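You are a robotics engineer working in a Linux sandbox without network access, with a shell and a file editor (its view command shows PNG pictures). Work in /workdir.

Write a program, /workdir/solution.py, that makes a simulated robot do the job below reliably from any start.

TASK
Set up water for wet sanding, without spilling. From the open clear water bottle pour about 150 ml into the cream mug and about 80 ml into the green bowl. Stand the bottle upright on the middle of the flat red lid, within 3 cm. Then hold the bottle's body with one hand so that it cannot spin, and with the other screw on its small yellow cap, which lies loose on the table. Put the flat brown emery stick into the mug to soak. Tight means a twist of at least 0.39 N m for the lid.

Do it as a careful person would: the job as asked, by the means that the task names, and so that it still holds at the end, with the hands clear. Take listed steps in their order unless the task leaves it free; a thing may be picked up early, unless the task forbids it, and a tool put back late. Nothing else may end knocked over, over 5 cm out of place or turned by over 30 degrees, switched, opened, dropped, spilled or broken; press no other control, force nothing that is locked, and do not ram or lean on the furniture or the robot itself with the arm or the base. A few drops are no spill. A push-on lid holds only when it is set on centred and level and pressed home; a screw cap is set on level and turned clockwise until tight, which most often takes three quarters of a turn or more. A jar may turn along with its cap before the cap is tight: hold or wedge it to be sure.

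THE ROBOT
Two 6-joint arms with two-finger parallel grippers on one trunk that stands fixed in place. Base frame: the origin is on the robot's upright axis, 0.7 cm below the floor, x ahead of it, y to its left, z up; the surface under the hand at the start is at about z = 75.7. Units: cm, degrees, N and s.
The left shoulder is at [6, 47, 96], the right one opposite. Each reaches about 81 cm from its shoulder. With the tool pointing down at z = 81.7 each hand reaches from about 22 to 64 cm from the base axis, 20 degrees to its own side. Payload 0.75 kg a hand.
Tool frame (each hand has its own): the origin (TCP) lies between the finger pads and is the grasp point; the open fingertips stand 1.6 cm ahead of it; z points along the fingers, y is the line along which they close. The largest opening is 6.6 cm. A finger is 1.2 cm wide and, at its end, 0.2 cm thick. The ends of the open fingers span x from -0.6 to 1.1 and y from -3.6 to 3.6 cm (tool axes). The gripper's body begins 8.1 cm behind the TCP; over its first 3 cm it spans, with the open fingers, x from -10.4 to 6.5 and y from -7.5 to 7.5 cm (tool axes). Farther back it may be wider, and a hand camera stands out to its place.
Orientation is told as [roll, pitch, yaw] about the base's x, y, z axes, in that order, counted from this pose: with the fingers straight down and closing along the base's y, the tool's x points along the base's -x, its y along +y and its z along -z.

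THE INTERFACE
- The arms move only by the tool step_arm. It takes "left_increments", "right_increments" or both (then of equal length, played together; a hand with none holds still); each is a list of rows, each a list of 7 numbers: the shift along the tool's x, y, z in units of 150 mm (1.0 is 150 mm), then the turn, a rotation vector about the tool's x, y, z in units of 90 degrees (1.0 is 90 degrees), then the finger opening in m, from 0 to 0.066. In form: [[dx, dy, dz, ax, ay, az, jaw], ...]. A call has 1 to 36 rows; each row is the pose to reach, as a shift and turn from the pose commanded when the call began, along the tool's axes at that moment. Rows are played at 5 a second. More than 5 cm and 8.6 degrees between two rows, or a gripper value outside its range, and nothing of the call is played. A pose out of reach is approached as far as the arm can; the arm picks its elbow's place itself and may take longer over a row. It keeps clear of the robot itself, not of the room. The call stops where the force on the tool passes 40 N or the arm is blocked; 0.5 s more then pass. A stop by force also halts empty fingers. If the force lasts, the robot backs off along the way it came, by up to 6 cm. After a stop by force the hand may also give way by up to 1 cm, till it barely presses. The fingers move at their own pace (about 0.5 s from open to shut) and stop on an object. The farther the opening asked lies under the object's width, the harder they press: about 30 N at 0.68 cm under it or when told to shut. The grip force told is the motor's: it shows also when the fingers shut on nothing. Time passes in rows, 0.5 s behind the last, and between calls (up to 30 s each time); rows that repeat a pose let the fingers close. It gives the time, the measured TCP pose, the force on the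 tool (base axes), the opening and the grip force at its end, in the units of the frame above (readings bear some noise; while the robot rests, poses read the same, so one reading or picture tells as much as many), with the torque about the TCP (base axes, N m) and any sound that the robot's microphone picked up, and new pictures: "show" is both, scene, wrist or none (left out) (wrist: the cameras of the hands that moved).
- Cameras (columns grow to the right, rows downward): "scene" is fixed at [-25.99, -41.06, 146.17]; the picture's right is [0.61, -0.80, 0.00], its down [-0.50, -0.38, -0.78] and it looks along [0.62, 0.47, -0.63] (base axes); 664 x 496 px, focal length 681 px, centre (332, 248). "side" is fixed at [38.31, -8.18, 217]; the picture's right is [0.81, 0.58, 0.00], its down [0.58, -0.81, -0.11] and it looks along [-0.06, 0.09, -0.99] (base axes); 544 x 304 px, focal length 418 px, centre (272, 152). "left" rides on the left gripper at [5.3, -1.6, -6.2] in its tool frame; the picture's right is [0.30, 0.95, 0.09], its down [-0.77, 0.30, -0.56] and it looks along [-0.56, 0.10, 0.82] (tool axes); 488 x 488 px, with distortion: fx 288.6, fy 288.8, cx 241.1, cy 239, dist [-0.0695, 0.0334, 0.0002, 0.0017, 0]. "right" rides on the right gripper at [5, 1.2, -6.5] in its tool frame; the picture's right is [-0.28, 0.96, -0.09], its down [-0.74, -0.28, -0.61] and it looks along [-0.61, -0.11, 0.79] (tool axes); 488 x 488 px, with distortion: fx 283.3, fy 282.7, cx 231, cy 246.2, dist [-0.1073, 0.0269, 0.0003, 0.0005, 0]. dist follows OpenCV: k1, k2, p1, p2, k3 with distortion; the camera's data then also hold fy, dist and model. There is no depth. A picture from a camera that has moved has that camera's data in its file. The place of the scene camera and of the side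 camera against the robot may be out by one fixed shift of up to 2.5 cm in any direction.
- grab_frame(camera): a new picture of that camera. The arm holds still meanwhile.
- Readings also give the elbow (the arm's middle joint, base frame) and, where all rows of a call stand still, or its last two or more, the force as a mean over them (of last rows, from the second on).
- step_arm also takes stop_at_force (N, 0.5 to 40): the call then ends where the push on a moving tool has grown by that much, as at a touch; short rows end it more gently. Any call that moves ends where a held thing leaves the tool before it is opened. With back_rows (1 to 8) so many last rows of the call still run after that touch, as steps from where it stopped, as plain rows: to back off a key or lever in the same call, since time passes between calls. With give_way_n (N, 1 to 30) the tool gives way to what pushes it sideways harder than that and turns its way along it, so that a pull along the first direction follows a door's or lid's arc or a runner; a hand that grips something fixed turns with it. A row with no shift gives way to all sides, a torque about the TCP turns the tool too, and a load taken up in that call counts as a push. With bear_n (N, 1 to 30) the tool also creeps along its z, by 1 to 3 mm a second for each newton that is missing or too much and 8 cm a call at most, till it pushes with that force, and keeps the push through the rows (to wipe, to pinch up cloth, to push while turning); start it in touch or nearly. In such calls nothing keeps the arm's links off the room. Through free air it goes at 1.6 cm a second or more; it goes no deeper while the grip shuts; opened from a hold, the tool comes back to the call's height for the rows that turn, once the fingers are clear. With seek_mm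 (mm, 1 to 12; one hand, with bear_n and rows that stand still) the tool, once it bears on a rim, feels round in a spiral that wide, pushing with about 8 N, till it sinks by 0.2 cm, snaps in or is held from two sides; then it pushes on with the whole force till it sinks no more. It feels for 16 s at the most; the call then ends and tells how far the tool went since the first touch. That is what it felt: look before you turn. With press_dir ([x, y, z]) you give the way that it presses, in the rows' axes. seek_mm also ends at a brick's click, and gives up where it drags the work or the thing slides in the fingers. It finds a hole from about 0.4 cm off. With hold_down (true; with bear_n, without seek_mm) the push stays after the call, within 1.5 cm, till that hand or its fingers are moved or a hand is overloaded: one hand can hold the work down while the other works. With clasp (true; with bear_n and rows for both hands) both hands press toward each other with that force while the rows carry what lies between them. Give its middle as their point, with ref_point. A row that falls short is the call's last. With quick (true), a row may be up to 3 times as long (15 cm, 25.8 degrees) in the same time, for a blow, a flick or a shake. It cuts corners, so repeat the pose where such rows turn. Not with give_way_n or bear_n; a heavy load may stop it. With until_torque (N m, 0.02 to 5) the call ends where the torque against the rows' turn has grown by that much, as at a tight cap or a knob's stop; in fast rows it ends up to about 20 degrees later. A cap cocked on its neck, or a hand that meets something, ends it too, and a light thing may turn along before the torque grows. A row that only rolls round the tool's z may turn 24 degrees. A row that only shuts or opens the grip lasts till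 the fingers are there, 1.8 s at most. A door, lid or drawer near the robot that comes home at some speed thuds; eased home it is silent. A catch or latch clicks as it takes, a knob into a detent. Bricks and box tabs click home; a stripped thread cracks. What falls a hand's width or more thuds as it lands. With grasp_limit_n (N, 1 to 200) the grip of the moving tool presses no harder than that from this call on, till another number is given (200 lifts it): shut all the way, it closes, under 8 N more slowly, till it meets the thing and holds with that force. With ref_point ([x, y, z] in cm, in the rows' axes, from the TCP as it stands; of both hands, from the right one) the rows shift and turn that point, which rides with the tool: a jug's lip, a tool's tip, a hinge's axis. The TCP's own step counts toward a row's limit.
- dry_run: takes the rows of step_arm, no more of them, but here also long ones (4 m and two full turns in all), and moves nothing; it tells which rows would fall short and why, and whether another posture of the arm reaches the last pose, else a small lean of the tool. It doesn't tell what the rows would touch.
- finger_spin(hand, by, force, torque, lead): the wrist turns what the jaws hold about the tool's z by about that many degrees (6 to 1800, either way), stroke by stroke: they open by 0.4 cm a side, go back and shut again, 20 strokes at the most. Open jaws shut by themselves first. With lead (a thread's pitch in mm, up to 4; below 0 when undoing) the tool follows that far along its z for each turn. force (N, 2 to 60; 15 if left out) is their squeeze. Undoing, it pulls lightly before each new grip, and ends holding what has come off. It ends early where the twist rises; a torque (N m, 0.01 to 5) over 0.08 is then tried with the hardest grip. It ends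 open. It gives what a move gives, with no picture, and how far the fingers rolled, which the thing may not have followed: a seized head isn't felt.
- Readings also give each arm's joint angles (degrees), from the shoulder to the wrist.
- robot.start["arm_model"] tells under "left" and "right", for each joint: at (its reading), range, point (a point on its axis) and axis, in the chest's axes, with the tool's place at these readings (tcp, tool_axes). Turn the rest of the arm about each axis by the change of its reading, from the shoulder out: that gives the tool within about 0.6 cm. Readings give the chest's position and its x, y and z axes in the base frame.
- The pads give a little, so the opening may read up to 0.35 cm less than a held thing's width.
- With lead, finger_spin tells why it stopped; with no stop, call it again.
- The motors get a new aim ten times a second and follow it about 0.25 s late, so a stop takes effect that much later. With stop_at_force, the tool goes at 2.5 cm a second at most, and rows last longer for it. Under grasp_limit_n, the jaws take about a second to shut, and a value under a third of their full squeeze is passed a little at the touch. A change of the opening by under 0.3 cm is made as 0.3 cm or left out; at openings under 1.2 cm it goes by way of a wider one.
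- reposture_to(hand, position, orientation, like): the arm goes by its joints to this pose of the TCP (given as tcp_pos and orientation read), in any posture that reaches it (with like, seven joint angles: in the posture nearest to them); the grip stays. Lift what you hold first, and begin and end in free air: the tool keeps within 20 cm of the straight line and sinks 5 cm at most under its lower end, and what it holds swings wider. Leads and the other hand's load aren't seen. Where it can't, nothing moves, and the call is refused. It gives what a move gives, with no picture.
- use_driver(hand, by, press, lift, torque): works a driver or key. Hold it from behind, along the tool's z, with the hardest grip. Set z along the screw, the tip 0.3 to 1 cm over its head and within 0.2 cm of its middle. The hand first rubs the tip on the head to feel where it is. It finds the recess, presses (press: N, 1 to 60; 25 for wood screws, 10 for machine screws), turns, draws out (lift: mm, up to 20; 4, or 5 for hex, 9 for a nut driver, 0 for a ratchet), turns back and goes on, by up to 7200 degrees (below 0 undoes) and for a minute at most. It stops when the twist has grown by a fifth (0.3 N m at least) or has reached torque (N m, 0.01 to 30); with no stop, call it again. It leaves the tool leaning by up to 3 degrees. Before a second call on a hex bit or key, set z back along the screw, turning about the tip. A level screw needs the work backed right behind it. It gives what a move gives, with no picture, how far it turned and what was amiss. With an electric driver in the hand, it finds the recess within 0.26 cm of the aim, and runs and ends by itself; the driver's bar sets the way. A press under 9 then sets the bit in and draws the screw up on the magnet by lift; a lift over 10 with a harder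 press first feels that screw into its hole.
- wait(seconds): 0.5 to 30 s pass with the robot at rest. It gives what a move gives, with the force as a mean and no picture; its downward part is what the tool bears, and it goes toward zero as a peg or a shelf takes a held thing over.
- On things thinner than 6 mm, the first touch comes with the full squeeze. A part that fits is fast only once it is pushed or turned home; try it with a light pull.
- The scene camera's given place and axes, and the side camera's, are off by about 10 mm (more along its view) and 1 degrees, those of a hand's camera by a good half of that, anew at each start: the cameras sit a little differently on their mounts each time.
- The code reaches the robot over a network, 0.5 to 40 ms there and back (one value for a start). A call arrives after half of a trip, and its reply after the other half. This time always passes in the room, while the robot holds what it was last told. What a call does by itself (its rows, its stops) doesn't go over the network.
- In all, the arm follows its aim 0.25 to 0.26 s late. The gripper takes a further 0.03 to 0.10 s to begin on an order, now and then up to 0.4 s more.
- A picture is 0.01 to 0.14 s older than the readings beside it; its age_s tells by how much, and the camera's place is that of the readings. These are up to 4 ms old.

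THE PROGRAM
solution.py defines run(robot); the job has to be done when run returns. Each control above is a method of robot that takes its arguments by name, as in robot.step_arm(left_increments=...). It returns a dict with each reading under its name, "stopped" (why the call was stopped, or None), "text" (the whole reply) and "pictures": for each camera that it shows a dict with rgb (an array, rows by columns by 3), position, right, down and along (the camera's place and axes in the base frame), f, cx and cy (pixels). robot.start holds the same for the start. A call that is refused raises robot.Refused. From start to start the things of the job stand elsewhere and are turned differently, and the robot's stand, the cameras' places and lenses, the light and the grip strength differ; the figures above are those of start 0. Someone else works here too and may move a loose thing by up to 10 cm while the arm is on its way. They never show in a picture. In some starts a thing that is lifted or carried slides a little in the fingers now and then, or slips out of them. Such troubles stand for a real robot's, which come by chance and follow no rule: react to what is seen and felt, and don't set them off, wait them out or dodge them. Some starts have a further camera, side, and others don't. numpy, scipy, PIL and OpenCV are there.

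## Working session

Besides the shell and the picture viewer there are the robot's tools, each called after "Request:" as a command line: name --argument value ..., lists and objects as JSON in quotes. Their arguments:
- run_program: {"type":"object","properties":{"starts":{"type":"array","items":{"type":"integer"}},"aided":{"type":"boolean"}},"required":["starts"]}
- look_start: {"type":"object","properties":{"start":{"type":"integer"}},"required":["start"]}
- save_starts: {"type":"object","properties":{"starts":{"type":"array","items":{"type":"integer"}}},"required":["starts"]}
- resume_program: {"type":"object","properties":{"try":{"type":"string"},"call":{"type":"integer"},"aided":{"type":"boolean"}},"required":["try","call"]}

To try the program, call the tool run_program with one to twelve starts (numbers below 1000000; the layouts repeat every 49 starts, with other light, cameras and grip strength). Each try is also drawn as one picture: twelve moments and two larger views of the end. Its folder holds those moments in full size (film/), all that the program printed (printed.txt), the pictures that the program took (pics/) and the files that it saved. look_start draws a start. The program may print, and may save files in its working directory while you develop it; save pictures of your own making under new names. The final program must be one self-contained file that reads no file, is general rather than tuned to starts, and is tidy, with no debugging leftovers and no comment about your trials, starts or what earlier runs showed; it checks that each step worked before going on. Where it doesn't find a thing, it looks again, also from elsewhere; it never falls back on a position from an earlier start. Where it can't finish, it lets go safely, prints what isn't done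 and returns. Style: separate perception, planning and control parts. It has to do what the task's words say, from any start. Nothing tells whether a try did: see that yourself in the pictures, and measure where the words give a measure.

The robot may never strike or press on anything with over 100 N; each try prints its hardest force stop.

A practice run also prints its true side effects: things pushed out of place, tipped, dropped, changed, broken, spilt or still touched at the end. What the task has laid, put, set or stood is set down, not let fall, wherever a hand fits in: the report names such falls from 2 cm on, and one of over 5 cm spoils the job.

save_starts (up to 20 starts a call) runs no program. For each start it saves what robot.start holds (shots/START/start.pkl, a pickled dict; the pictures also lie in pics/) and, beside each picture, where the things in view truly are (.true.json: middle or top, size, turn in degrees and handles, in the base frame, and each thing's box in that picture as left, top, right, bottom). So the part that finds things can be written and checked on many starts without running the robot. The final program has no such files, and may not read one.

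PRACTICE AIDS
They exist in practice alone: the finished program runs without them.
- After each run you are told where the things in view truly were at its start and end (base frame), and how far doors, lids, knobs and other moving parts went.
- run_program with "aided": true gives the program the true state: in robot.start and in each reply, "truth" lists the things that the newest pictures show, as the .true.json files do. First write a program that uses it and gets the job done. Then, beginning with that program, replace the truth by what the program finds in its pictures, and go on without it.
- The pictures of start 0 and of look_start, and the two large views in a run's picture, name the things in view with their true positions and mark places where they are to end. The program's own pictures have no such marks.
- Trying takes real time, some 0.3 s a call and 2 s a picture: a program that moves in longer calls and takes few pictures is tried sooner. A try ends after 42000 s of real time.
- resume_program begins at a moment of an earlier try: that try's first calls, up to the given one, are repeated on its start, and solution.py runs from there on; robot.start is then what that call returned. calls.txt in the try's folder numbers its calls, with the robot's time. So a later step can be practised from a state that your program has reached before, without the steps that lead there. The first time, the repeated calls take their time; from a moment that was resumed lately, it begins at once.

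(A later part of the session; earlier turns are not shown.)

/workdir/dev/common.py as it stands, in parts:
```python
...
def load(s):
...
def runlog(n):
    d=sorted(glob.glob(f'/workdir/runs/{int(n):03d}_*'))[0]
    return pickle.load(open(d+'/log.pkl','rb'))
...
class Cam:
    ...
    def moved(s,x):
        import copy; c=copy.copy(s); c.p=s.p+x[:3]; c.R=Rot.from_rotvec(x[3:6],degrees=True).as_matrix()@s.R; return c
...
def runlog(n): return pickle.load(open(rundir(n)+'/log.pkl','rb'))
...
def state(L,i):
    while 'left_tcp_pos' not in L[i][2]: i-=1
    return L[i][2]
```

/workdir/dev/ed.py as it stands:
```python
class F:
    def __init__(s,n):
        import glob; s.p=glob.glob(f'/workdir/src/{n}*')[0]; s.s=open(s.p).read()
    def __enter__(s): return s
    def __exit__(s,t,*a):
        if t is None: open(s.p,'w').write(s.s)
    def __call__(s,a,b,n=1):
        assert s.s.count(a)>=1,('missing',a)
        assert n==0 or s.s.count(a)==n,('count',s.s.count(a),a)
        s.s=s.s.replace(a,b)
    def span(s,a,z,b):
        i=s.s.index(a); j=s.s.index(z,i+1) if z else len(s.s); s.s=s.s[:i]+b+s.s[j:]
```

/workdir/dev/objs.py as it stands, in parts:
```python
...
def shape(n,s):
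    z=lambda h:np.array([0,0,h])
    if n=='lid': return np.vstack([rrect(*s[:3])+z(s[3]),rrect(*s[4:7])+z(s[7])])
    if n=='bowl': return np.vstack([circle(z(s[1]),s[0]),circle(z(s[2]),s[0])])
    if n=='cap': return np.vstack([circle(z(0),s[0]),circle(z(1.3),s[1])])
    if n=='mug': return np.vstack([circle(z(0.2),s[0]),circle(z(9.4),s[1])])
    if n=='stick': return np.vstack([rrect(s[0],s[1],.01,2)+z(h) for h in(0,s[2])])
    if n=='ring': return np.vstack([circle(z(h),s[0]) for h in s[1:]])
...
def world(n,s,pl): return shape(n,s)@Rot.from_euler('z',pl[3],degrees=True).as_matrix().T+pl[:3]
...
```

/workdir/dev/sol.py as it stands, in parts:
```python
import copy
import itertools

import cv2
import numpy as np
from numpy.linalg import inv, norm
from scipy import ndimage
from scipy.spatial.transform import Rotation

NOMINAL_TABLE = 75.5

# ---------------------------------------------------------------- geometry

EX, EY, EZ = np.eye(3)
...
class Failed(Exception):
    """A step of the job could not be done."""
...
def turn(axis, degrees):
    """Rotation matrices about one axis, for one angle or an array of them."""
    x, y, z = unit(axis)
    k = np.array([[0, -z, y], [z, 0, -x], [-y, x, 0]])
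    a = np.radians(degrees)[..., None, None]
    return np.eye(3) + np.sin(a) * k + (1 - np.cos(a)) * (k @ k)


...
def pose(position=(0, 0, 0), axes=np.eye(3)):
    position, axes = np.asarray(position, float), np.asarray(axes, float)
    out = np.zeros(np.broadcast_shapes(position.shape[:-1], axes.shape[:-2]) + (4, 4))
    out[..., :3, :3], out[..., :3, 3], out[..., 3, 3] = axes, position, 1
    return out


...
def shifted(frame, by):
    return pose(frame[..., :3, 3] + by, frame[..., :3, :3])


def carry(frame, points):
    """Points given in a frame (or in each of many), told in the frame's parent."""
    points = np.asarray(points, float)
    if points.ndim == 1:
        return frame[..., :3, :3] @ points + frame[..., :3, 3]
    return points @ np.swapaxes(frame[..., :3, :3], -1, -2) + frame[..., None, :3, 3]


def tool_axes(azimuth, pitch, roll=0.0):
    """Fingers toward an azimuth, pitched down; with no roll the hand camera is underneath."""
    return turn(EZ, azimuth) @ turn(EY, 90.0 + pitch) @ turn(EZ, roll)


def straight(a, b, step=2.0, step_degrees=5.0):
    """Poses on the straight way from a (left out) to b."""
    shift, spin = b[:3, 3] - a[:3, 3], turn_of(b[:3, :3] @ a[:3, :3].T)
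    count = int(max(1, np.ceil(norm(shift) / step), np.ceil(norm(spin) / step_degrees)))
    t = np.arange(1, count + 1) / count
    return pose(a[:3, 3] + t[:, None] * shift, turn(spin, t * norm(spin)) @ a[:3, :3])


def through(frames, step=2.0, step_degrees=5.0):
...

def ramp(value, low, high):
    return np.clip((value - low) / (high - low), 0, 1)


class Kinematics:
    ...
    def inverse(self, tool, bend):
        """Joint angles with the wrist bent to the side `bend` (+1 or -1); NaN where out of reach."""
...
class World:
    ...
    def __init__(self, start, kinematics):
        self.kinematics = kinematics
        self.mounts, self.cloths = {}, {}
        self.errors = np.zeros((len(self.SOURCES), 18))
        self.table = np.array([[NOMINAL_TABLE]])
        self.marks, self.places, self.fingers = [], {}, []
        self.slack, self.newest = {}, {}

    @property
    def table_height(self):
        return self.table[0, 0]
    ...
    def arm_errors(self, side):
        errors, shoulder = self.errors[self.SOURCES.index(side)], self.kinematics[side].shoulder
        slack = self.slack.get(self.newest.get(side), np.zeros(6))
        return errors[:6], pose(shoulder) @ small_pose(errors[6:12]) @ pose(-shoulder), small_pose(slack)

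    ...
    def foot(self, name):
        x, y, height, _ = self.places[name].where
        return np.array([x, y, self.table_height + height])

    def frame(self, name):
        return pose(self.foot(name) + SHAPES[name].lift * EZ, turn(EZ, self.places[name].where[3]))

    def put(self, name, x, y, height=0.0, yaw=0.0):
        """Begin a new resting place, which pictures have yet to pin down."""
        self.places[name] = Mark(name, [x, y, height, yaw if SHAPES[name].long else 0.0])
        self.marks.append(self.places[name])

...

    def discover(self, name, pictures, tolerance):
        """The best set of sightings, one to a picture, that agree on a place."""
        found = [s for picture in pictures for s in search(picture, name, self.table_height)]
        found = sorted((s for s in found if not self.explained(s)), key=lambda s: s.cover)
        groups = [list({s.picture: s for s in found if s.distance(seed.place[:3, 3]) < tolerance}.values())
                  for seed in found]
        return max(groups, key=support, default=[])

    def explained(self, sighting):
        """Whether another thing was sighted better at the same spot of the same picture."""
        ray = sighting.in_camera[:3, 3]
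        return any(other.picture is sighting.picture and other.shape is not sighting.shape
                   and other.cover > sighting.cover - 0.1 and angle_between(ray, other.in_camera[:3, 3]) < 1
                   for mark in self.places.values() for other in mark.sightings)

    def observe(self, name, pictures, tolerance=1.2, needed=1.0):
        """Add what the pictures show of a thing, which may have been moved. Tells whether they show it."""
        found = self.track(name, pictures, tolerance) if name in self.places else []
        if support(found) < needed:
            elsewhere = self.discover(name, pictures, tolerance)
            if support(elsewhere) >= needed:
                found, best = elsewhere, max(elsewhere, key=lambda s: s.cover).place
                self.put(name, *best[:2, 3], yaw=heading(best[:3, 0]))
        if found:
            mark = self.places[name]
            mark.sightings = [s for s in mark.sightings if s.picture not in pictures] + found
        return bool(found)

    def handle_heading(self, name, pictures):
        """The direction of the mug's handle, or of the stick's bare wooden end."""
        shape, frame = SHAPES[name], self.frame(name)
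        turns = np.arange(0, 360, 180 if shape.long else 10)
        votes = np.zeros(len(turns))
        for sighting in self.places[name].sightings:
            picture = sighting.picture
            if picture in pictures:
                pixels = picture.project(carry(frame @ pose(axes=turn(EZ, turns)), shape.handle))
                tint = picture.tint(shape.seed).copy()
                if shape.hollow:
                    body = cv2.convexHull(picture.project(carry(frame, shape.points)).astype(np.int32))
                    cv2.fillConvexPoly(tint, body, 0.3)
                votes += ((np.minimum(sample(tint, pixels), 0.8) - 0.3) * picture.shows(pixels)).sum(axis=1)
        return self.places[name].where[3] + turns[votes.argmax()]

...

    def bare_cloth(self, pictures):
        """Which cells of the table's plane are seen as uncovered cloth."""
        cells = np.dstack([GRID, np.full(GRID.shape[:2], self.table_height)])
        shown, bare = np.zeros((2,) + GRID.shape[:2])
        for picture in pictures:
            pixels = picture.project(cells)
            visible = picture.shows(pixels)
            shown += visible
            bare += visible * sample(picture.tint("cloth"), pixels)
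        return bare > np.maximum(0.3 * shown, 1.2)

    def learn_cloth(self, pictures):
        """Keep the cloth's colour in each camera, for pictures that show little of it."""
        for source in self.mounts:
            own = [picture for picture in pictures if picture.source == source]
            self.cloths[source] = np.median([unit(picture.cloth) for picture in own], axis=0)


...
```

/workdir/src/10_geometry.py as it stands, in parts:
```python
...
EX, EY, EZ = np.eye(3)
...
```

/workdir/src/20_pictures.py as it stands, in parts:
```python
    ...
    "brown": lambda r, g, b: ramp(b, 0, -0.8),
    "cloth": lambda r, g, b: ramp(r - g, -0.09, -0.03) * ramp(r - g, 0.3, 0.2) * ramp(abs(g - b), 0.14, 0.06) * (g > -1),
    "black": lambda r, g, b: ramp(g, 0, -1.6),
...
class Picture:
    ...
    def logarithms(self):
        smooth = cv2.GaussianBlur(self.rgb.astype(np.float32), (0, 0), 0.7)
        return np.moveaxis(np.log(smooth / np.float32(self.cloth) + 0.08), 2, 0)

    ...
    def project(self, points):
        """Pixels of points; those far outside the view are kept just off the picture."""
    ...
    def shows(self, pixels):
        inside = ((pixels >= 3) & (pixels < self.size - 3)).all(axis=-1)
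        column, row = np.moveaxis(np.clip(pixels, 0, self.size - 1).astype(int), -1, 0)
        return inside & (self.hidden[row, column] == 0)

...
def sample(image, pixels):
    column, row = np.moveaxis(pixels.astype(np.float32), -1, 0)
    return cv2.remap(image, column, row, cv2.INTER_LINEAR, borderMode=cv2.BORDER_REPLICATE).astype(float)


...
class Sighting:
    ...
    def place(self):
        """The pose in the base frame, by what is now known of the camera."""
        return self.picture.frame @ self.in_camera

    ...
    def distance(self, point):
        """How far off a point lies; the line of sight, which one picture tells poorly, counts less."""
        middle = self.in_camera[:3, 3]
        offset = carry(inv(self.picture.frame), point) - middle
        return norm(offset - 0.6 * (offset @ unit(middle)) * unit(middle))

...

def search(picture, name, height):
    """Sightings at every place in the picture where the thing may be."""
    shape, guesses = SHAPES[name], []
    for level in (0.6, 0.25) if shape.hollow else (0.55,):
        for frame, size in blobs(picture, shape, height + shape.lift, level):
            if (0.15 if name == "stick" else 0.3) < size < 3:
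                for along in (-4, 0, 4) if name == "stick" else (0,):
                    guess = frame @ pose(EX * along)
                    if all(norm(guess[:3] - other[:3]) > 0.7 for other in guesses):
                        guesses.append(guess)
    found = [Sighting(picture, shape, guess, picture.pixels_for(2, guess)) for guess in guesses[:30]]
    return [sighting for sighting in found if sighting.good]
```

View /workdir/tmp/a.png

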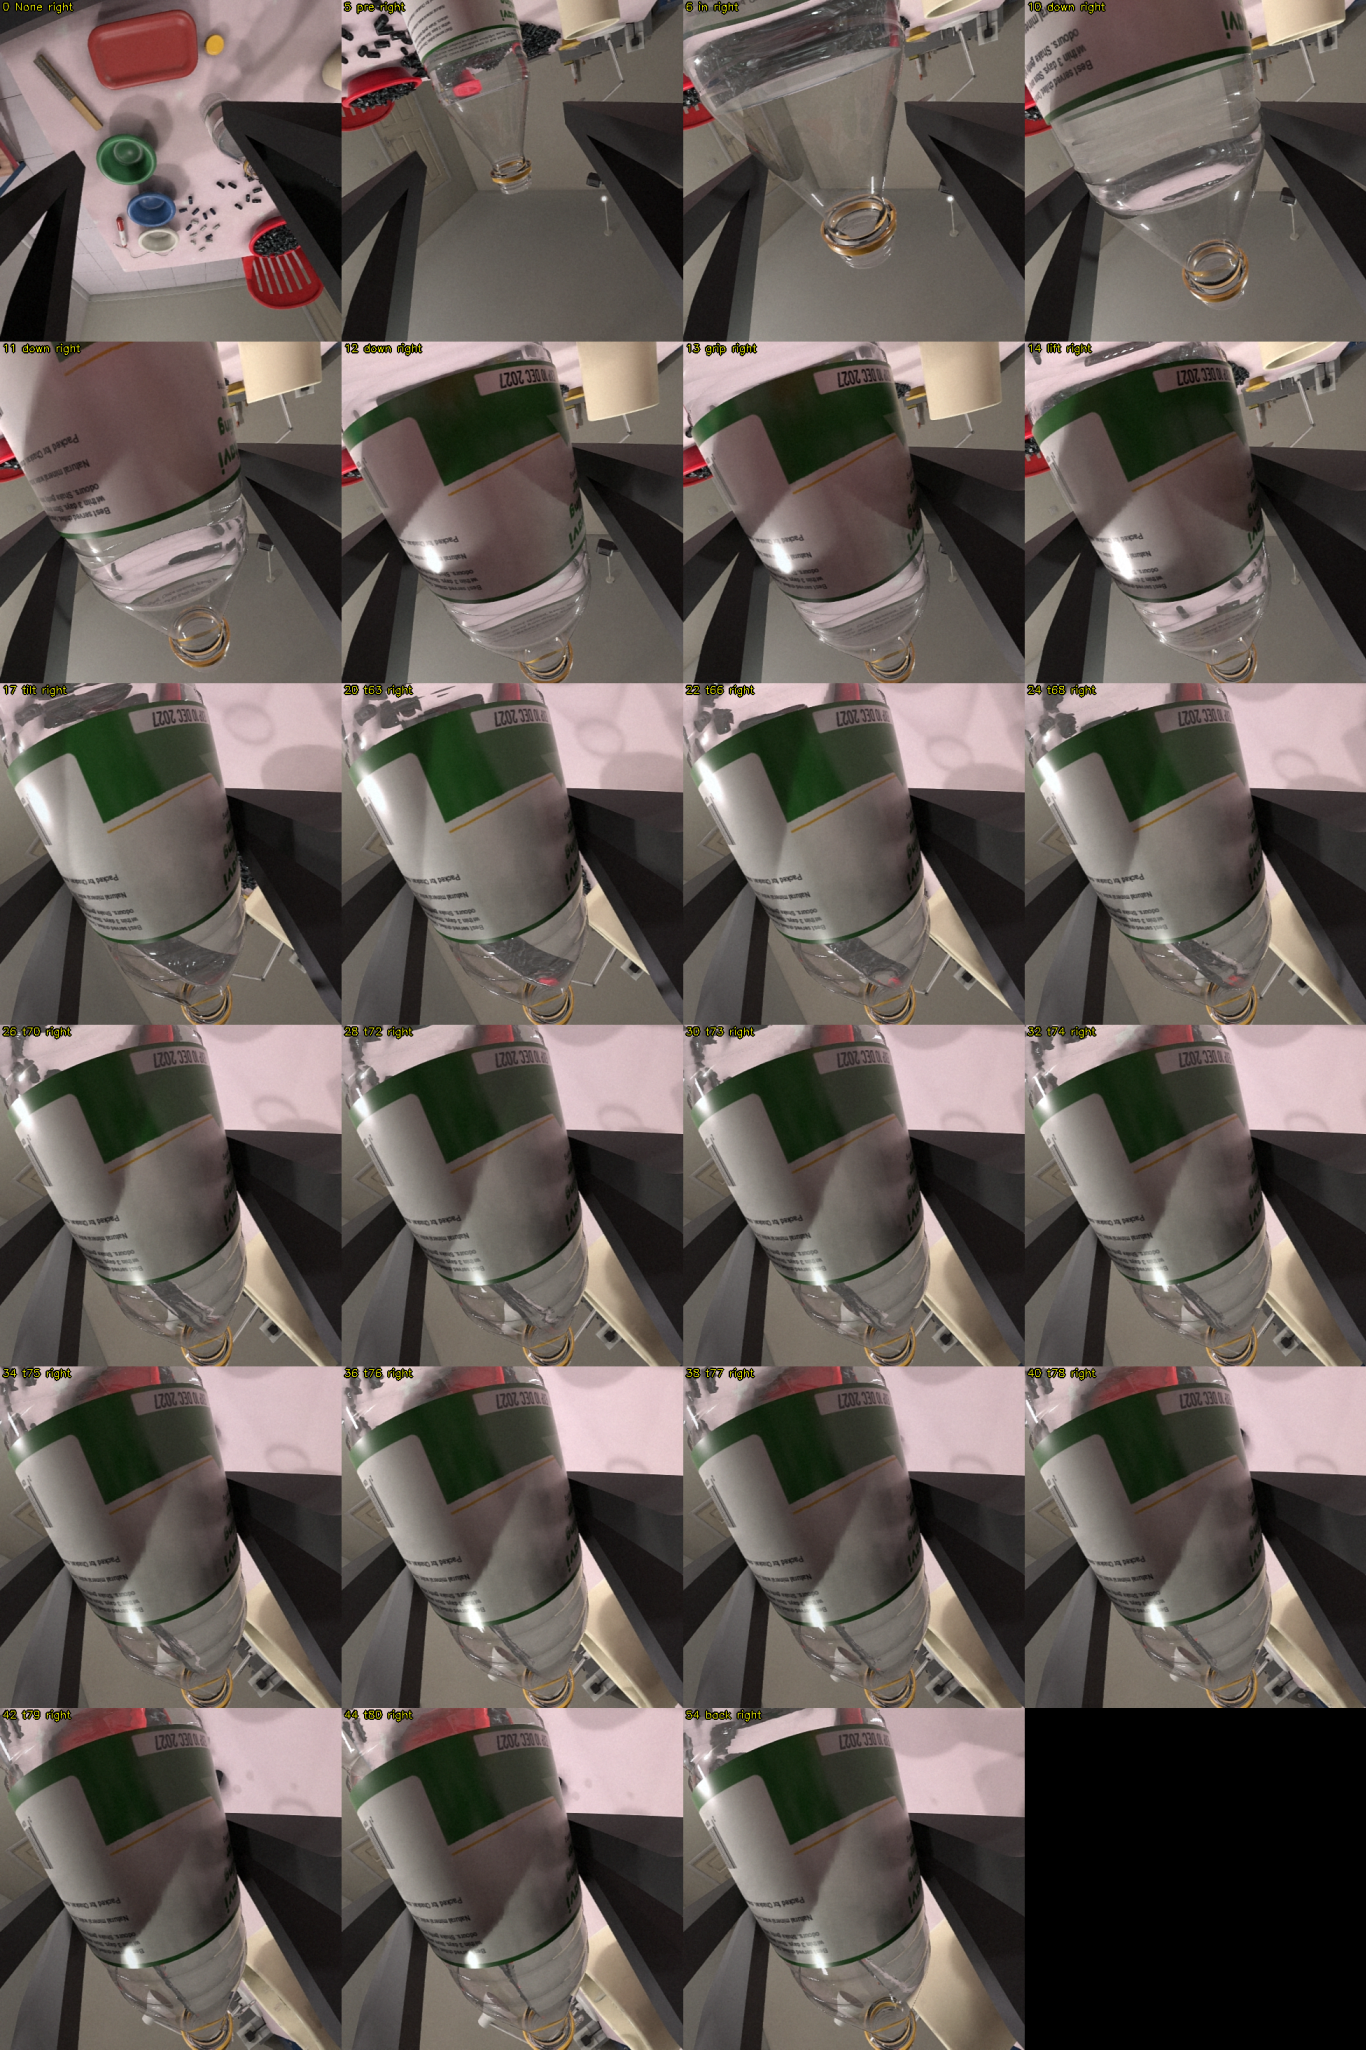

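```bash
cd /workdir && cut -c1-200 runs/009_start0/printed.txt | head -24; echo; cut -c1-200 runs/008_start0/printed.txt | head -14; echo; cut -c1-200 runs/011_start0/printed.txt | head -22
```

```text
[1] t=2.3  l err=[-0.02  0.11  0.09] [-0.2  0.1 -0.1] q=[ 49.  -6.  78.   0. 108.  49.] b=[ 0.2  0.2 -0.1 -0.1 -0.   0.2] F=[4.3, -6.1, 0.6] jaw=6.6 0.0 
[2] t=3.7  r err=[ 0.1   0.11 -0.32] [-0.2  0.  -0. ] q=[ 60.  17.  55.  -0. 109.  60.] b=[ 0.  -0.3 -0.2  0.1  0.2  0. ] F=[-9.8, -17.8, -13.6] jaw=6.6 0.2 
[4] t=8.9 goto r err=[-0.08  0.09 -1.65] [-1.7  1.2  0.2] q=[ 55.  10. 135.   1. -40.   1.] b=[-0.  -1.  -0.1  0.1 -0.1 -0. ] F=[6.8, 9.7, -6.8] jaw=6.6 0.0 
[5] t=10.1 pre r err=[-0.12 -0.17 -0.38] [-0.7  0.3  0.1] q=[ 55.  16. 132.   1. -44.   1.] b=[ 0.  -1.1 -0.4  0.2 -0.3  0. ] F=[-7.0, -6.9, 7.0] jaw=6.6 0.0 
[6] t=12.4 in r err=[ 0.18 -0.15  0.06] [ 0.2  0.1 -0.6] q=[ 55.  24. 116.   2. -37.   1.] b=[ 0.1 -1.  -0.5 -0.2 -0.2  0.2] F=[-6.5, -10.6, 4.1] jaw=6.6 0.2 
[7] t=13.3 settle r err=[-0.05  0.11 -0.2 ] [0.  0.1 0.1] q=[ 55.  25. 116.   1. -37.   1.] b=[ 0.  -1.4 -0.3 -0.2 -0.2  0.1] F=[-6.7, -7.2, 5.4] jaw=6.6 0.1 
[8] t=14.2 settle r err=[-0.1   0.14  0.1 ] [ 0.  -0.   0.3] q=[ 55.  24. 116.   1. -36.   1.] b=[-0.1 -1.3 -0.2 -0.  -0.3 -0. ] F=[7.4, 11.6, -11.3] jaw=6.6 0.1 
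[9] t=15.2 settle r err=[-0.09  0.02 -0.1 ] [-0.2  0.   0.1] q=[ 55.  24. 116.   1. -36.   1.] b=[-0.2 -1.4 -0.3 -0.1 -0.3  0.1] F=[2.1, 3.0, 3.7] jaw=6.6 0.2 
[10] t=17.1 down r err=[ 0.07 -0.07  0.05] [-0.2  0.  -0.1] q=[ 55.  29. 116.   1. -41.   1.] b=[-0.1 -1.2 -0.3 -0.  -0.5  0.2] F=[-8.0, -8.2, 6.9] jaw=6.6 0.0 
{'name': 'water bottle', 'centre': [39.0, -1.1, 86.4], 'size': [6.4, 6.4, 21.3], 'yaw': -104.0, 'tilt': 0, 'foot_top_z': [75.7, 97.0]}
[11] t=18.8 down r err=[ 0.08 -0.07  0.03] [ 0.   0.2 -0.4] q=[ 55.  32. 116.   1. -44.   1.] b=[-0.1 -1.1 -0.3 -0.3 -0.6  0.2] F=[-4.3, -7.1, 6.9] jaw=6.6 0.0 
{'name': 'water bottle', 'centre': [39.0, -1.1, 86.4], 'size': [6.4, 6.4, 21.3], 'yaw': -104.0, 'tilt': 0, 'foot_top_z': [75.7, 97.0]}
[12] t=20.6 down r err=[-0.11 -0.02 -0.12] [0.2 0.  0.2] q=[ 55.  36. 115.   0. -47.   1.] b=[-0.1 -1.3 -0.5 -0.1 -0.3  0. ] F=[-5.3, -7.1, 8.2] jaw=6.6 0.1 
{'name': 'water bottle', 'centre': [39.0, -1.1, 86.4], 'size': [6.4, 6.4, 21.3], 'yaw': -104.0, 'tilt': 0, 'foot_top_z': [75.7, 97.0]}
[13] t=22.1 grip r err=[0.07 0.02 0.06] [ 0.2  0.1 -0. ] q=[ 55.  36. 115.   0. -47.   2.] b=[-0.1 -1.3 -0.5 -0.1 -0.3  0. ] F=[-7.1, -9.4, 6.2] jaw=5.68 15.0 
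{'name': 'water bottle', 'centre': [39.0, -1.1, 86.4], 'size': [6.4, 6.4, 21.3], 'yaw': -103.0, 'tilt': 0, 'foot_top_z': [75.7, 97.0]}
[14] t=24.6 lift r err=[-0.03 -0.15 -1.28] [-1.3  0.9  0.2] q=[ 55.  24. 116.   0. -35.   1.] b=[ 0.1 -2.4 -0.6  0.3 -0.5 -0.2] F=[0.5, -0.3, -17.7] jaw=5.68 14.2 
{'name': 'water bottle', 'centre': [39.0, -1.2, 93.2], 'size': [6.4, 6.4, 21.3], 'yaw': -103.0, 'tilt': 1, 'foot_top_z': [82.5, 103.9]}
[15] t=25.7  r err=[ 0.03  0.   -0.03] [-0.  -0.  -0.1] q=[ 55.  20. 115.   1. -30.   1.] b=[ 0.1 -2.5 -0.5  0.2 -0.5 -0.1] F=[2.2, 1.8, -16.4] jaw=5.68 14.2 
[16] t=28.3  r err=[-0.05 -0.06  0.33] [ 0.   0.2 -0.1] q=[ 68.  48.  71.  66. -30. -54.] b=[ 0.  -2.  -0.7 -0.3 -0.6  0.3] F=[-6.8, -19.8, 2.2] jaw=5.68 14.1 
[17] t=33.0 tilt r err=[ 0.06 -0.16 -0.15] [ 0.3  0.2 -0.8] q=[  72.   62.   49.  105.  -52. -143.] b=[ 0.  -2.3 -0.3 -0.5 -0.2  0.1] F=[-7.6, -24.2, 1.7] jaw=5.7 15.2 
{'name': 'water bottle', 'centre': [41.2, 13.3, 86.2], 'size': [6.4, 6.4, 21.3], 'yaw': -135.0, 'tilt': 59, 'foot_top_z': [76.9, 95.5]}
[18] t=35.4 goto l err=[ 0.05  0.1  -0.41] [0.8 0.4 0.9] q=[ 87. -29. 149. -60.  67. -29.] b=[ 0.2 -0.1 -0.1 -0.5 -0.1 -0.2] F=[1.3, -12.4, 0.5] jaw=6.6 0.1 
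[20] t=37.4 t63 r err=[-0.02 -0.13  0.  ] [ 0.4  0.2 -0.3] q=[  72.   63.   47.  106.  -53. -147.] b=[ 0.  -2.  -0.8 -0.5 -0.2 -0.4] F=[-6.5, -23.2, 1.5] jaw=5.7 15.1 

[1] t=2.4  r err=[-0.06  0.14  0.02] [0.5 0.2 0.2] q=[ 50.  -3.  75.   0. 108.  50.] b=[ 0.   0.  -0.  -0.3  0.1  0.1] F=[9.3, 13.2, 8.5] jaw=6.6 0.1 
[2] t=3.7  l err=[-0.05 -0.03 -0.32] [ 0.2  0.2 -0.2] q=[ 60.  14.  60.   0. 108.  59.] b=[-0.1 -0.  -0.6 -0.   0.2  0.1] F=[-10.6, 16.8, -13.3] jaw=6.6 0.0 
[3] t=7.2 goto l err=[ 0.   -0.01 -1.47] [ 1.4  1.  -0.3] q=[ 63.  13. 129.  30. -36. -16.] b=[ 0.1 -0.7 -0.3  0.9 -0.1 -0.7] F=[6.5, -10.3, -4.6] jaw=6.6 0.1 
[4] t=8.3 pre l err=[-0.06  0.17 -0.65] [0.9 0.7 0.4] q=[ 62.  20. 125.  28. -39. -14.] b=[ 0.  -1.1 -0.4  0.4 -0.4 -0.4] F=[-5.9, 9.8, 7.1] jaw=6.6 0.1 
[5] t=10.6 in l err=[ 0.    0.05 -0.06] [ 0.3 -0.   0.4] q=[ 59.  27. 109.  28. -32. -17.] b=[-0.2 -1.1 -0.4 -0.3 -0.4  0.2] F=[-8.5, 11.1, 4.5] jaw=6.6 0.0 
[6] t=12.6 down l err=[0.04 0.   0.06] [-0.2 -0.1 -0. ] q=[ 59.  32. 109.  24. -36. -13.] b=[-0.1 -1.1 -0.4 -0.2 -0.3  0.1] F=[-1.7, -0.1, 6.7] jaw=6.6 0.2 
{'name': 'water bottle', 'centre': [39.0, -1.1, 86.4], 'size': [6.4, 6.4, 21.3], 'yaw': -104.0, 'tilt': 0, 'foot_top_z': [75.7, 97.0]}
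[7] t=14.3 down l err=[-0.04  0.04 -0.07] [-0.   0.1 -0.2] q=[ 59.  35. 109.  23. -38. -11.] b=[-0.  -1.1 -0.5  0.1 -0.3 -0.2] F=[-6.8, 9.1, 7.9] jaw=6.6 0.1 
{'name': 'water bottle', 'centre': [39.0, -1.1, 86.4], 'size': [6.4, 6.4, 21.3], 'yaw': -104.0, 'tilt': 0, 'foot_top_z': [75.7, 97.0]}
[8] t=15.8 down l err=[-0.03  0.04  0.09] [-0.1  0.1 -0.2] q=[ 59.  38. 109.  22. -41. -10.] b=[ 0.1 -0.9 -0.7  0.4 -0.3 -0.4] F=[-6.0, 9.7, 7.3] jaw=6.6 0.1 
{'name': 'water bottle', 'centre': [39.0, -1.1, 86.4], 'size': [6.4, 6.4, 21.3], 'yaw': -104.0, 'tilt': 0, 'foot_top_z': [75.7, 97.0]}
[9] t=17.4 grip l err=[-0.02 -0.12  0.04] [-0.  -0.   0.4] q=[ 59.  38. 108.  23. -41. -10.] b=[ 0.1 -0.9 -0.7  0.4 -0.3 -0.4] F=[-7.4, 10.1, 7.1] jaw=5.8 8.9 
{'name': 'water bottle', 'centre': [39.1, -1.0, 86.4], 'size': [6.4, 6.4, 21.3], 'yaw': -103.0, 'tilt': 1, 'foot_top_z': [75.7, 97.1]}
[10] t=19.7 lift l err=[-0.1   0.06 -1.57] [ 1.4  0.9 -0. ] q=[ 59.  28. 109.  28. -30. -17.] b=[ 0.  -2.4 -0.7  0.3 -0.4 -0.4] F=[-0.5, -1.3, -16.5] jaw=5.8 9.3 

[1] t=2.4  l err=[-0.07  0.09  0.2 ] [-0.4 -0.1 -0.1] q=[ 49.  -6.  78.   0. 108.  49.] b=[ 0.1  0.3  0.  -0.1 -0.   0.1] F=[7.2, -9.4, 7.2] jaw=6.6 0.0 
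[2] t=3.7  r err=[ 0.09  0.1  -0.29] [-0.1 -0.  -0. ] q=[ 60.  17.  55.  -0. 109.  60.] b=[ 0.  -0.2 -0.3  0.1  0.2  0. ] F=[-9.2, -16.9, -12.5] jaw=6.6 0.0 
[4] t=9.0 goto r err=[-0.19  0.05 -1.89] [-2.1  1.5  0.2] q=[ 55.  10. 135.   1. -39.   1.] b=[-0.1 -1.1 -0.2  0.  -0.4 -0. ] F=[6.8, 11.4, -8.7] jaw=6.6 0.0 
[5] t=10.1 pre r err=[ 0.02 -0.2  -0.09] [-0.1 -0.1 -0.1] q=[ 55.  16. 132.   1. -44.   1.] b=[ 0.  -1.1 -0.5  0.  -0.3  0.1] F=[-5.8, -9.3, 7.3] jaw=6.6 0.0 
[6] t=12.4 in r err=[ 0.2  -0.05  0.16] [ 0.2 -0.1 -0.4] q=[ 55.  24. 116.   2. -37.   1.] b=[ 0.1 -1.  -0.4 -0.3 -0.2  0.2] F=[-6.7, -11.5, 3.3] jaw=6.6 0.1 
[7] t=13.3 settle r err=[-0.07  0.11 -0.16] [-0.1  0.1 -0. ] q=[ 55.  25. 116.   1. -36.   1.] b=[-0.1 -1.3 -0.2 -0.5 -0.3  0.4] F=[-2.0, -3.5, 4.1] jaw=6.6 0.2 
[8] t=14.2 settle r err=[-0.12  0.08 -0.17] [-0.2  0.2  0.2] q=[ 55.  24. 116.   1. -36.   1.] b=[-0.2 -1.4 -0.2 -0.4 -0.4  0.3] F=[7.7, 12.2, -10.2] jaw=6.6 0.0 
[9] t=15.2 settle r err=[-0.02  0.03  0.03] [-0.2 -0.1  0.3] q=[ 55.  24. 116.   0. -36.   1.] b=[-0.1 -1.4 -0.2 -0.  -0.5  0.1] F=[5.6, 11.7, -9.1] jaw=6.6 0.1 
[10] t=18.9 down r err=[ 0.02 -0.14  0.11] [-0.1 -0.1  0.1] q=[ 55.  35. 115.   0. -47.   1.] b=[ 0.1 -1.1 -0.4  0.2 -0.5  0.1] F=[-6.8, -7.1, 8.0] jaw=6.6 0.1 
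[11] t=20.4 grip r err=[-0.07  0.07  0.01] [ 0.4 -0.1 -0.2] q=[ 55.  35. 115.   1. -47.   1.] b=[ 0.1 -1.1 -0.4  0.2 -0.5  0.1] F=[-5.7, -7.3, 7.5] jaw=5.68 14.6 
[12] t=23.1 lift r err=[-0.1  -0.07 -1.46] [-0.9  0.9 -0.2] q=[ 55.  22. 115.   2. -32.   1.] b=[-0.  -2.5 -0.7  0.  -0.3  0.1] F=[0.0, 0.3, -17.6] jaw=5.68 14.5 
[14] t=26.4 carry r err=[-0.02  0.03  0.69] [ 0.2 -0.4 -0.2] q=[ 44.   6. 131. -18. -35.  14.] b=[-0.3 -1.5 -0.5 -0.3 -0.8  0.2] F=[10.9, 11.8, -11.6] jaw=5.68 14.2 
[15] t=28.0 t15 r err=[ 0.15 -0.1  -0.02] [ 0.1  0.1 -0.1] q=[ 46.   6. 132.  -7. -35.  -9.] b=[ 0.  -1.6 -0.5 -0.  -0.7 -0. ] F=[1.9, 0.0, 1.3] jaw=5.68 14.6 
[16] t=29.5 t30 r err=[ 0.03 -0.03  0.13] [ 0.1  0.2 -0.1] q=[ 49.   6. 132.   4. -37. -32.] b=[ 0.1 -1.4 -0.4  0.  -1.  -0.2] F=[0.8, -1.7, 4.1] jaw=5.68 15.2 
[17] t=31.0 t45 r err=[ 0.08 -0.07 -0.04] [ 0.3 -0.  -0.2] q=[ 51.   8. 133.  11. -43. -51.] b=[ 0.2 -1.5 -0.4 -0.  -0.7 -0.3] F=[2.8, 0.4, 4.9] jaw=5.7 15.1 
[18] t=32.3 t55 r err=[-0.03  0.01  0.03] [0.1 0.  0.1] q=[ 52.   9. 133.  14. -46. -63.] b=[ 0.2 -1.5 -0.5  0.  -0.7 -0.4] F=[2.5, 1.4, 4.3] jaw=5.7 14.9 
[19] t=33.5 t62 r err=[-0.06  0.03  0.03] [0.1 0.1 0. ] q=[ 53.  10. 134.  15. -49. -70.] b=[ 0.1 -1.4 -0.5 -0.  -0.8 -0.4] F=[2.3, -0.2, 5.3] jaw=5.7 15.6 
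0 start None 0.0 0
1 step_arm  2.4 1.8
2 step_arm  3.7 1.1
3 reposture_to  5.3 1.3
4 reposture_to  9.0 3.0
```

```bash
cd /workdir/dev && python3 -c "
from common import *
import collections
S=collections.defaultdict(collections.Counter)
for s in range(60):
    st,tr,o=load(s)
    for n,t in tr.items(): S[n][tuple(t['size']),t.get('tilt')]+=1
for n in S: print(n,dict(S[n]))
print(st['text'][:1500])
L=runlog(10); print(L[1][2]['stopped']); print(L[1][2]['text'])
"
```

```text
bottle {((6.4, 6.4, 21.3), 0): 60}
mug {((11.6, 7.8, 9.5), 0): 60}
bowl {((12.4, 12.4, 4.5), 0): 60}
lid {((17.0, 9.8, 1.7), 0): 60}
stick {((16.0, 1.8, 1.0), 0): 60}
cap {((3.2, 3.2, 1.3), 0): 59}
clock: 0.0
left_tcp_pos: [27.87, 31.26, 117.05]
left_orientation: [0.3, 0.4, -0.1]
left_wrist_force: [-0.9, 0.2, 0.3]
left_torque: [0.02, -0.04, 0.02]
left_opening: 6.61
left_finger_force: 0.1
left_joint angles: [35.8, -13.1, 0.0, 82.7, 0.0, 110.9, 35.6]
left_elbow: [5.19, 47.6, 126.62]
right_tcp_pos: [39.55, -46.92, 103.64]
right_orientation: [0.1, 0.5, -0.1]
right_wrist_force: [0.0, 0.0, 0.0]
right_torque: [-0.02, -0.06, 0.02]
right_opening: 6.61
right_finger_force: 0.2
right_joint angles: [0.0, -3.9, 0.0, 99.2, 0.1, 85.4, 0.1]
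right_elbow: [9.9, -47.0, 126.29]
chest position: [-0.0, -0.02, 96.0]
chest axes: [[1.0, 0.0, 0.0], [0.0, 1.0, 0.0], [0.0, 0.0, 1.0]]
stopped in row 4 (right hand): the force on the tool passed its limit at 40 N (the readings are from after the stop); the commanded pose is now the measured one
clock: 69.6
left_tcp_pos: [22.85, 28.93, 98.22]
left_orientation: [41.0, 38.1, -130.5]
left_wrist_force: [-2.1, 1.7, -0.5]
left_torque: [0.03, -0.04, 0.13]
left_opening: 6.6
left_finger_force: 0.1
left_joint angles: [87.1, -28.9, 0.0, 149.1, -60.2, 66.7, -28.9]
left_elbow: [5.48, 56.28, 125.1]
right_tcp_pos: [40.91, 11.96, 86.3]
right_orientation: [-66.7, -7.8, 95.0]
right_wrist_force: [-5.5, -23.1, -0.9]
right_torque: [0.23, -0.06, 0.38]
right_opening: 5.7
right_finger_force: 14.7
right_joint angles: [73.4, 66.8, 0.0, 39.2, 108.0, -61.4, -165.4]
right_elbow: [14.5, -18.29, 102.41]
right joints allow a turn about the tool's z of: [340.0, -10.0]
chest position: [-0.01, 0.02, 96.0]
chest axes: [[1.0, 0.0, -0.0001], [0.0, 1.0, 0.0], [0.0001, 0.0, 1.0]]
stops so far: 1, the hardest at 40 N
stopped in row 4 (right hand): the force on the tool passed its limit at 40 N (the readings are from after the stop); the commanded pose is now the measured one
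```

```bash
cd /workdir/dev && rm -f views.pkl && python3 - <<'E'
from ed import F
with F('00') as f:
    f.span('import copy',None,'''import copy
import itertools
from collections import namedtuple
from functools import partial

import cv2
import numpy as np
from numpy.linalg import inv, norm
from scipy import ndimage
from scipy.sparse.csgraph import dijkstra
from scipy.spatial.transform import Rotation

''')
with F('20') as f:
    f.span('    "cloth": lambda','    "black"','')
with F('30') as f:
    f('''        self.slack, self.newest = {}, {}
''','''        self.slack, self.newest = {}, {}
        self.handles = {}
        self.free_spots = self.clutter = None
''')
    f('''    def put(self''','''    def stand(self, name):
        """The frame at a thing's foot, with x toward its handle."""
        return pose(self.foot(name), turn(EZ, self.handles.get(name, self.places[name].where[3])))

    def put(self''')
    f.span('    def discover(','    def explained','''    def discover(self, name, pictures, tolerance, within):
        """The best set of sightings, one to a picture, that agree on a place."""
        last = self.foot(name) if name in self.places else np.zeros(3)
        found = [s for picture in pictures for s in search(picture, name, self.table_height, last, within)]
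        found = sorted((s for s in found if not self.explained(s)), key=lambda s: s.cover)
        groups = [list({s.picture: s for s in found if s.distance(seed.place[:3, 3]) < tolerance}.values())
                  for seed in found]
        return max(groups, key=support, default=[])

''')
    f('tolerance=1.2, needed=1.0):','tolerance=1.2, needed=1.0, within=np.inf):')
    f('self.discover(name, pictures, tolerance)','self.discover(name, pictures, tolerance, within)')
    f('''which may have been moved. Tells whether they show it."""''','''which may have been moved, and return those sightings."""''')
    f('        return bool(found)\n','        return found\n')
    f('''    def handle_heading(self, name, pictures):
        """The direction of the mug's handle, or of the stick's bare wooden end."""''','''    def find_handle(self, name, pictures):
        """Note the direction of the mug's handle, or of the stick's bare wooden end."""''')
    f('        return self.places[name].where[3] + turns[votes.argmax()]','        self.handles[name] = self.places[name].where[3] + turns[votes.argmax()]')
    f.span('    def bare_cloth','    def learn_cloth','''    def map_table(self, pictures):
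        """Find the bare cloth among the things of the job, and the distances to the clutter around them."""
        cells, layers = np.dstack([GRID, np.full(GRID.shape[:2], self.table_height)]), []
        for picture in pictures:
            pixels = picture.project(cells)
            r, g, b = (sample(layer, pixels) for layer in picture.logarithms())
            layers.append(np.ma.masked_array([r - g, g - b, g], [~picture.shows(pixels)] * 3))
        red, yellow, bright = np.ma.median(np.ma.stack(layers), axis=0)
        odd = (abs(red) > 0.12) | (abs(yellow) > 0.055) | (bright < -0.6)
        near = np.min([footprint_gap(cells, self.stand(name), *BLOCKS[name][:3]) for name in self.places], axis=0)
        known = (near < 4.5) | (GRID[..., 0] < BENCH_EDGE + 6)
        small = odd.filled(False) & ~known
        large = ndimage.binary_opening(ndimage.binary_fill_holes(small), np.ones((5, 5)))
        self.clutter = [(ndimage.distance_transform_edt(~mask), height) for mask, height in ((small, 1.5), (large, 6.0))]
        among = np.zeros(GRID.shape[:2], np.uint8)
        corners = np.array([(self.foot(name)[:2] - GRID[0, 0])[::-1] for name in self.places], np.int32)
        cv2.fillConvexPoly(among, cv2.convexHull(corners), 1)
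        among = ndimage.distance_transform_edt(1 - among) < 3
        self.free_spots = cells[among & (self.clutter[0][0] > 4)]

''')
with F('20') as f:
    f('''def search(picture, name, height):
    """Sightings at every place in the picture where the thing may be."""''','''def search(picture, name, height, around, within):
    """Sightings at every place around a point where the picture may show the thing."""''')
    f('''< size < 3:''','''< size < 3 and norm(frame[:2, 3] - around[:2]) < within:''')
with F('10') as f:
    f('''def ramp(''','''def footprint_gap(points, stand, half_length, half_width, radius):
    """Level distance from points to a rounded rectangle."""
    over = np.abs((points[..., :2] - stand[:2, 3]) @ stand[:2, :2]) - [half_length, half_width]
    return np.hypot(np.maximum(over[..., 0], 0), np.maximum(over[..., 1], 0)) - radius


def ramp(''')
    f('''    return turn(EZ, azimuth) @ turn(EY, 90.0 + pitch) @ turn(EZ, roll)
''','''    return turn(EZ, azimuth) @ turn(EY, 90.0 + pitch) @ turn(EZ, roll)


def spun(axis, degrees):
    return pose(axes=turn(axis, degrees))


def combinations(*choices):
    """One flat array for each list of choices, which together run through all their combinations."""
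    return [grid.ravel() for grid in np.meshgrid(*choices, indexing="ij")]
''')
open('/workdir/src/05_facts.py','w').write('''# ---------------------------------------------------------------- the job and its things (cm, degrees, ml, N)

PORTIONS = {"mug": 150.0, "bowl": 80.0}
CAP_TORQUE = 0.55

NOMINAL_TABLE = 75.5
BENCH_EDGE, BENCH_TOP = 19.8, 83.6
BOTTLE_HEIGHT, LIP_RADIUS, LID_HEIGHT = 21.3, 1.1, 2.5
CAP_SEAT = 20.6

# Half length, half width and corner radius of the room that a thing takes up, and its height.
BLOCKS = {"bottle": (0, 0, 3.3, 21.4), "mug": (0, 0, 4.0, 9.6), "bowl": (0, 0, 6.2, 4.5),
          "lid": (5.6, 1.9, 3.0, 2.6), "cap": (0, 0, 1.5, 1.4), "stick": (7.9, 0.8, 0.1, 1.0)}

''')
open('/workdir/src/50_room.py','w').write('''# ---------------------------------------------------------------- planning: postures and routes

OPEN = 6.6
PARKED = np.array([10.0, -35.0, 115.0, 0.0, 70.0, 0.0])

# Balls (x, y, z, radius) that cover the hand, in the tool's frame, and what it carries, in that thing's frame.
FINGER_BALLS = np.array([[0, 0.2, 1.0, 0.55], [0, 0.45, -0.3, 1.0], [0, 0.9, -2.3, 1.7], [0, 1.3, -5.6, 2.8]])
HAND_BALLS = np.array([[0, 5.6, -9.3, 2.6], [0, -5.6, -9.3, 2.6], [0, 0, -11.6, 3.6], [0, 0, -15.5, 3.4],
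                       [0, 0, -20, 3.6], [-4.5, 0, -12.5, 2.6], [-8, 0, -11, 3.2], [5.2, 0, -7.3, 2.6]])
LOAD_BALLS = {"bottle": np.array([[0, 0, 2.8, 3.5], [0, 0, 8, 3.3], [0, 0, 13, 3.3], [0, 0, 17, 2.0]]),
              "stick": np.array([[x, 0, 0.5, 0.9] for x in np.linspace(-7.2, 7.2, 7)])}

Plan = namedtuple("Plan", "cost side index tools joints", defaults=(np.inf, None, None, None, None))


def cheapest(plans):
    return min(plans, key=lambda plan: plan.cost, default=Plan())


class Limb:
    """An arm's shape and state. `grip` is the tool's pose in the frame of the thing held, which is `load`."""

    def __init__(self, side, world):
        self.side, self.world, self.kinematics = side, world, world.kinematics[side]
        self.joints, self.opening, self.load, self.grip = PARKED, OPEN, None, None

    def supposing(self, **state):
        limb = copy.copy(self)
        vars(limb).update(state)
        return limb

    @property
    def tool(self):
        return self.world.tool(self.side, self.joints)

    @property
    def bend(self):
        return 1 if self.joints[4] > 0 else -1

    def solve(self, tools, bend):
        offsets, base, slack = self.world.arm_errors(self.side)
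        return self.kinematics.inverse(inv(base) @ tools @ inv(slack), bend) - offsets

    def balls(self, joints):
        """Centres and radii of the balls that cover the arm, and the tool's pose."""
        offsets, base, slack = self.world.arm_errors(self.side)
        elbow, wrist, tool = self.kinematics.links(joints + offsets)
        tool = base @ tool @ slack
        finger = FINGER_BALLS + [0, self.opening / 2, 0, 0]
        hand = np.vstack([finger, finger * [1, -1, 1, 1], HAND_BALLS])
        if self.load in LOAD_BALLS:
            load = LOAD_BALLS[self.load]
            hand = np.vstack([hand, np.c_[carry(inv(self.grip), load[:, :3]), load[:, 3]]])
        links = [elbow + (end - elbow) * part for end, parts in
                 ((wrist, (0.2, 0.4, 0.6, 0.8)), (self.kinematics.shoulder, (0, 0.22, 0.44))) for part in parts]
        centres = np.concatenate([carry(tool, hand[:, :3]), np.stack(links, axis=-2)], axis=-2)
        return centres, np.r_[hand[:, 3], [3.8] * 4, [4.5] * 3], tool

    def strain(self, joints):
        """How awkward postures are: near a joint's limit, stretched out or folded up."""
        margin, elbow = self.kinematics.margin(joints), joints[..., 2]
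        cost = 2 * ramp(margin, 15, 3) + 6 * ramp(elbow, 75, 35) ** 2 + 2 * ramp(elbow, 145, 165)
        return np.where((margin > 3) & (elbow > 35), cost, np.inf)


class Room:
    """What an arm has to keep clear of: table, bench, things, clutter and, if given, the other arm."""

    def __init__(self, world, ignore=(), other=None):
        self.world = world
        self.blocks = [(world.stand(name), *BLOCKS[name]) for name in world.places if name not in ignore]
        if "mug" in world.handles:
            self.blocks.append((world.stand("mug") @ pose(EX * 5.8), 1.2, 0, 0.9, 8.6))
        self.blocks += [(pose(), BENCH_EDGE, 61, 0, BENCH_TOP), (pose(EX * -20), 0, 0, 8, 200)]
        self.blocks += [(pose(arm.shoulder), 0, 0, 7, 3) for arm in world.kinematics.values()]
        self.other = list(zip(*other.balls(other.joints)[:2])) if other else []

    def gaps(self, points):
        """Distance from points to what stands on the table or beside it."""
        gaps = np.full(points.shape[:-1], np.inf)
        for stand, *footprint, height in self.blocks:
            level, over = footprint_gap(points, stand, *footprint), points[..., 2] - stand[2, 3] - height
            gaps = np.minimum(gaps, np.hypot(np.maximum(level, 0), np.maximum(over, 0)))
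        for centre, radius in self.other:
            gaps = np.minimum(gaps, norm(points - centre, axis=-1) - radius - 0.5)
        return gaps

    def clutter_gaps(self, points):
        gaps, cells = np.full(points.shape[:-1], np.inf), np.moveaxis(points[..., :2] - GRID[0, 0], -1, 0)
        for distances, height in self.world.clutter or ():
            level = ndimage.map_coordinates(distances, cells, order=1, cval=99.0)
            gaps = np.minimum(gaps, np.hypot(level, np.maximum(points[..., 2] - self.world.table_height - height, 0)))
        return gaps

    def rate(self, limb, joints):
        """The least clearance in each posture, and a cost for being close to things or tilting the bottle."""
        centres, radii, tool = limb.balls(joints)
        floor = self.world.table_height + (0 if self.world.clutter else BOTTLE_HEIGHT + 3)
        gaps = np.minimum(self.gaps(centres), centres[..., 2] - floor) - radii
        crowding = np.exp(-np.maximum(np.minimum(gaps, self.clutter_gaps(centres) - radii + 0.5), 0)).sum(axis=-1)
        clearance = gaps.min(axis=-1)
        return clearance, crowding, tool


def choose(limb, room, tools, costs=0.0):
    """The best of many short paths of the tool (paths by poses), which have costs of their own."""
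    bends = [limb.bend] if limb.load == "bottle" else [-1, 1]
    joints = np.concatenate([limb.solve(tools, bend) for bend in bends])
    costs = np.tile(np.broadcast_to(costs, len(tools)), len(bends))
    swing = np.abs(np.diff(joints, axis=1)).max(axis=(1, 2), initial=0)
    awkward = limb.strain(joints) + 3 * ramp(np.abs(joints[..., 4]), 28, 5) ** 2
    costs = costs + awkward.max(axis=1) + (swing / 60) ** 4 + np.abs(joints[:, 0] - limb.joints).max(axis=1) / 300
    order = [i for i in np.argsort(costs) if costs[i] < 40]
    best = Plan()
    for first in range(0, len(order), 100):
        some = order[first:first + 100]
        if costs[some[0]] > best.cost:
            break
        clearance, crowding, _ = room.rate(limb, joints[some])
        totals = np.where(clearance.min(axis=1) > 0, costs[some] + 2 * crowding.max(axis=1), np.inf)
        i = some[totals.argmin()]
        best = cheapest([best, Plan(totals.min(), limb.side, i % len(tools), tools[i % len(tools)], joints[i])])
    return best


def waypoints(limb, goal):
    """Postures that a route may pass: above its ends, drawn back from them, and mixtures of the two."""
    nodes = []
    for end in (limb.joints, goal):
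        raised = shifted(limb.world.tool(limb.side, end), np.outer([5, 11, 20], EZ))
        nodes += list(limb.solve(raised, np.sign(end[4])))
        for wrist in (limb.joints[3:], goal[3:]):
            nodes += [np.r_[end[0], shoulder, elbow, wrist] for shoulder, elbow in
                      ((end[1] - 25, end[2] + 15), (-35, 115), (-15, 140))]
    return np.array([limb.joints, goal] + [q for q in nodes if limb.kinematics.margin(q) > 2])


def route(limb, room, goal):
    """Corners of a clear way through joint space."""
    nodes = waypoints(limb, goal)
    at_ends = room.rate(limb, nodes[:2])[0]
    lengths = np.abs((nodes[:, None] - nodes) * [1, 1, 1, 0.5, 0.5, 0.4]).max(axis=2)
    costs, checked = lengths + 8.0, set()
    while True:
        total, after = dijkstra(costs, indices=1, return_predecessors=True)
        if np.isinf(total[0]):
            raise Failed(f"no clear way for the {limb.side} arm")
        way = [0]
        while way[-1] != 1:
            way.append(after[way[-1]])
        edges = {tuple(sorted(edge)) for edge in zip(way, way[1:])} - checked
        if not edges:
            return nodes[way]
        checked |= edges
        for a, b in edges:
            joints = np.linspace(nodes[a], nodes[b], int(lengths[a, b] / 1.5) + 2)
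            clearance, crowding, tool = room.rate(limb, joints)
            from_ends = np.abs(joints[:, None] - nodes[:2])[..., :3].max(axis=2)
            blocked = clearance < np.minimum((at_ends - 0.3 + 0.1 * from_ends).min(axis=1), 1.8)
            if limb.load == "bottle":
                lean = 1 - (tool @ inv(limb.grip))[:, 2, 2]
                blocked, crowding = blocked | (lean > max(0.3, lean[0] + 0.02, lean[-1] + 0.02)), crowding + lean / 4
            costs[a, b] = costs[b, a] = np.inf if blocked.any() else costs[a, b] + 15 * crowding.sum()


''')
E
```

```text
(no output)
```

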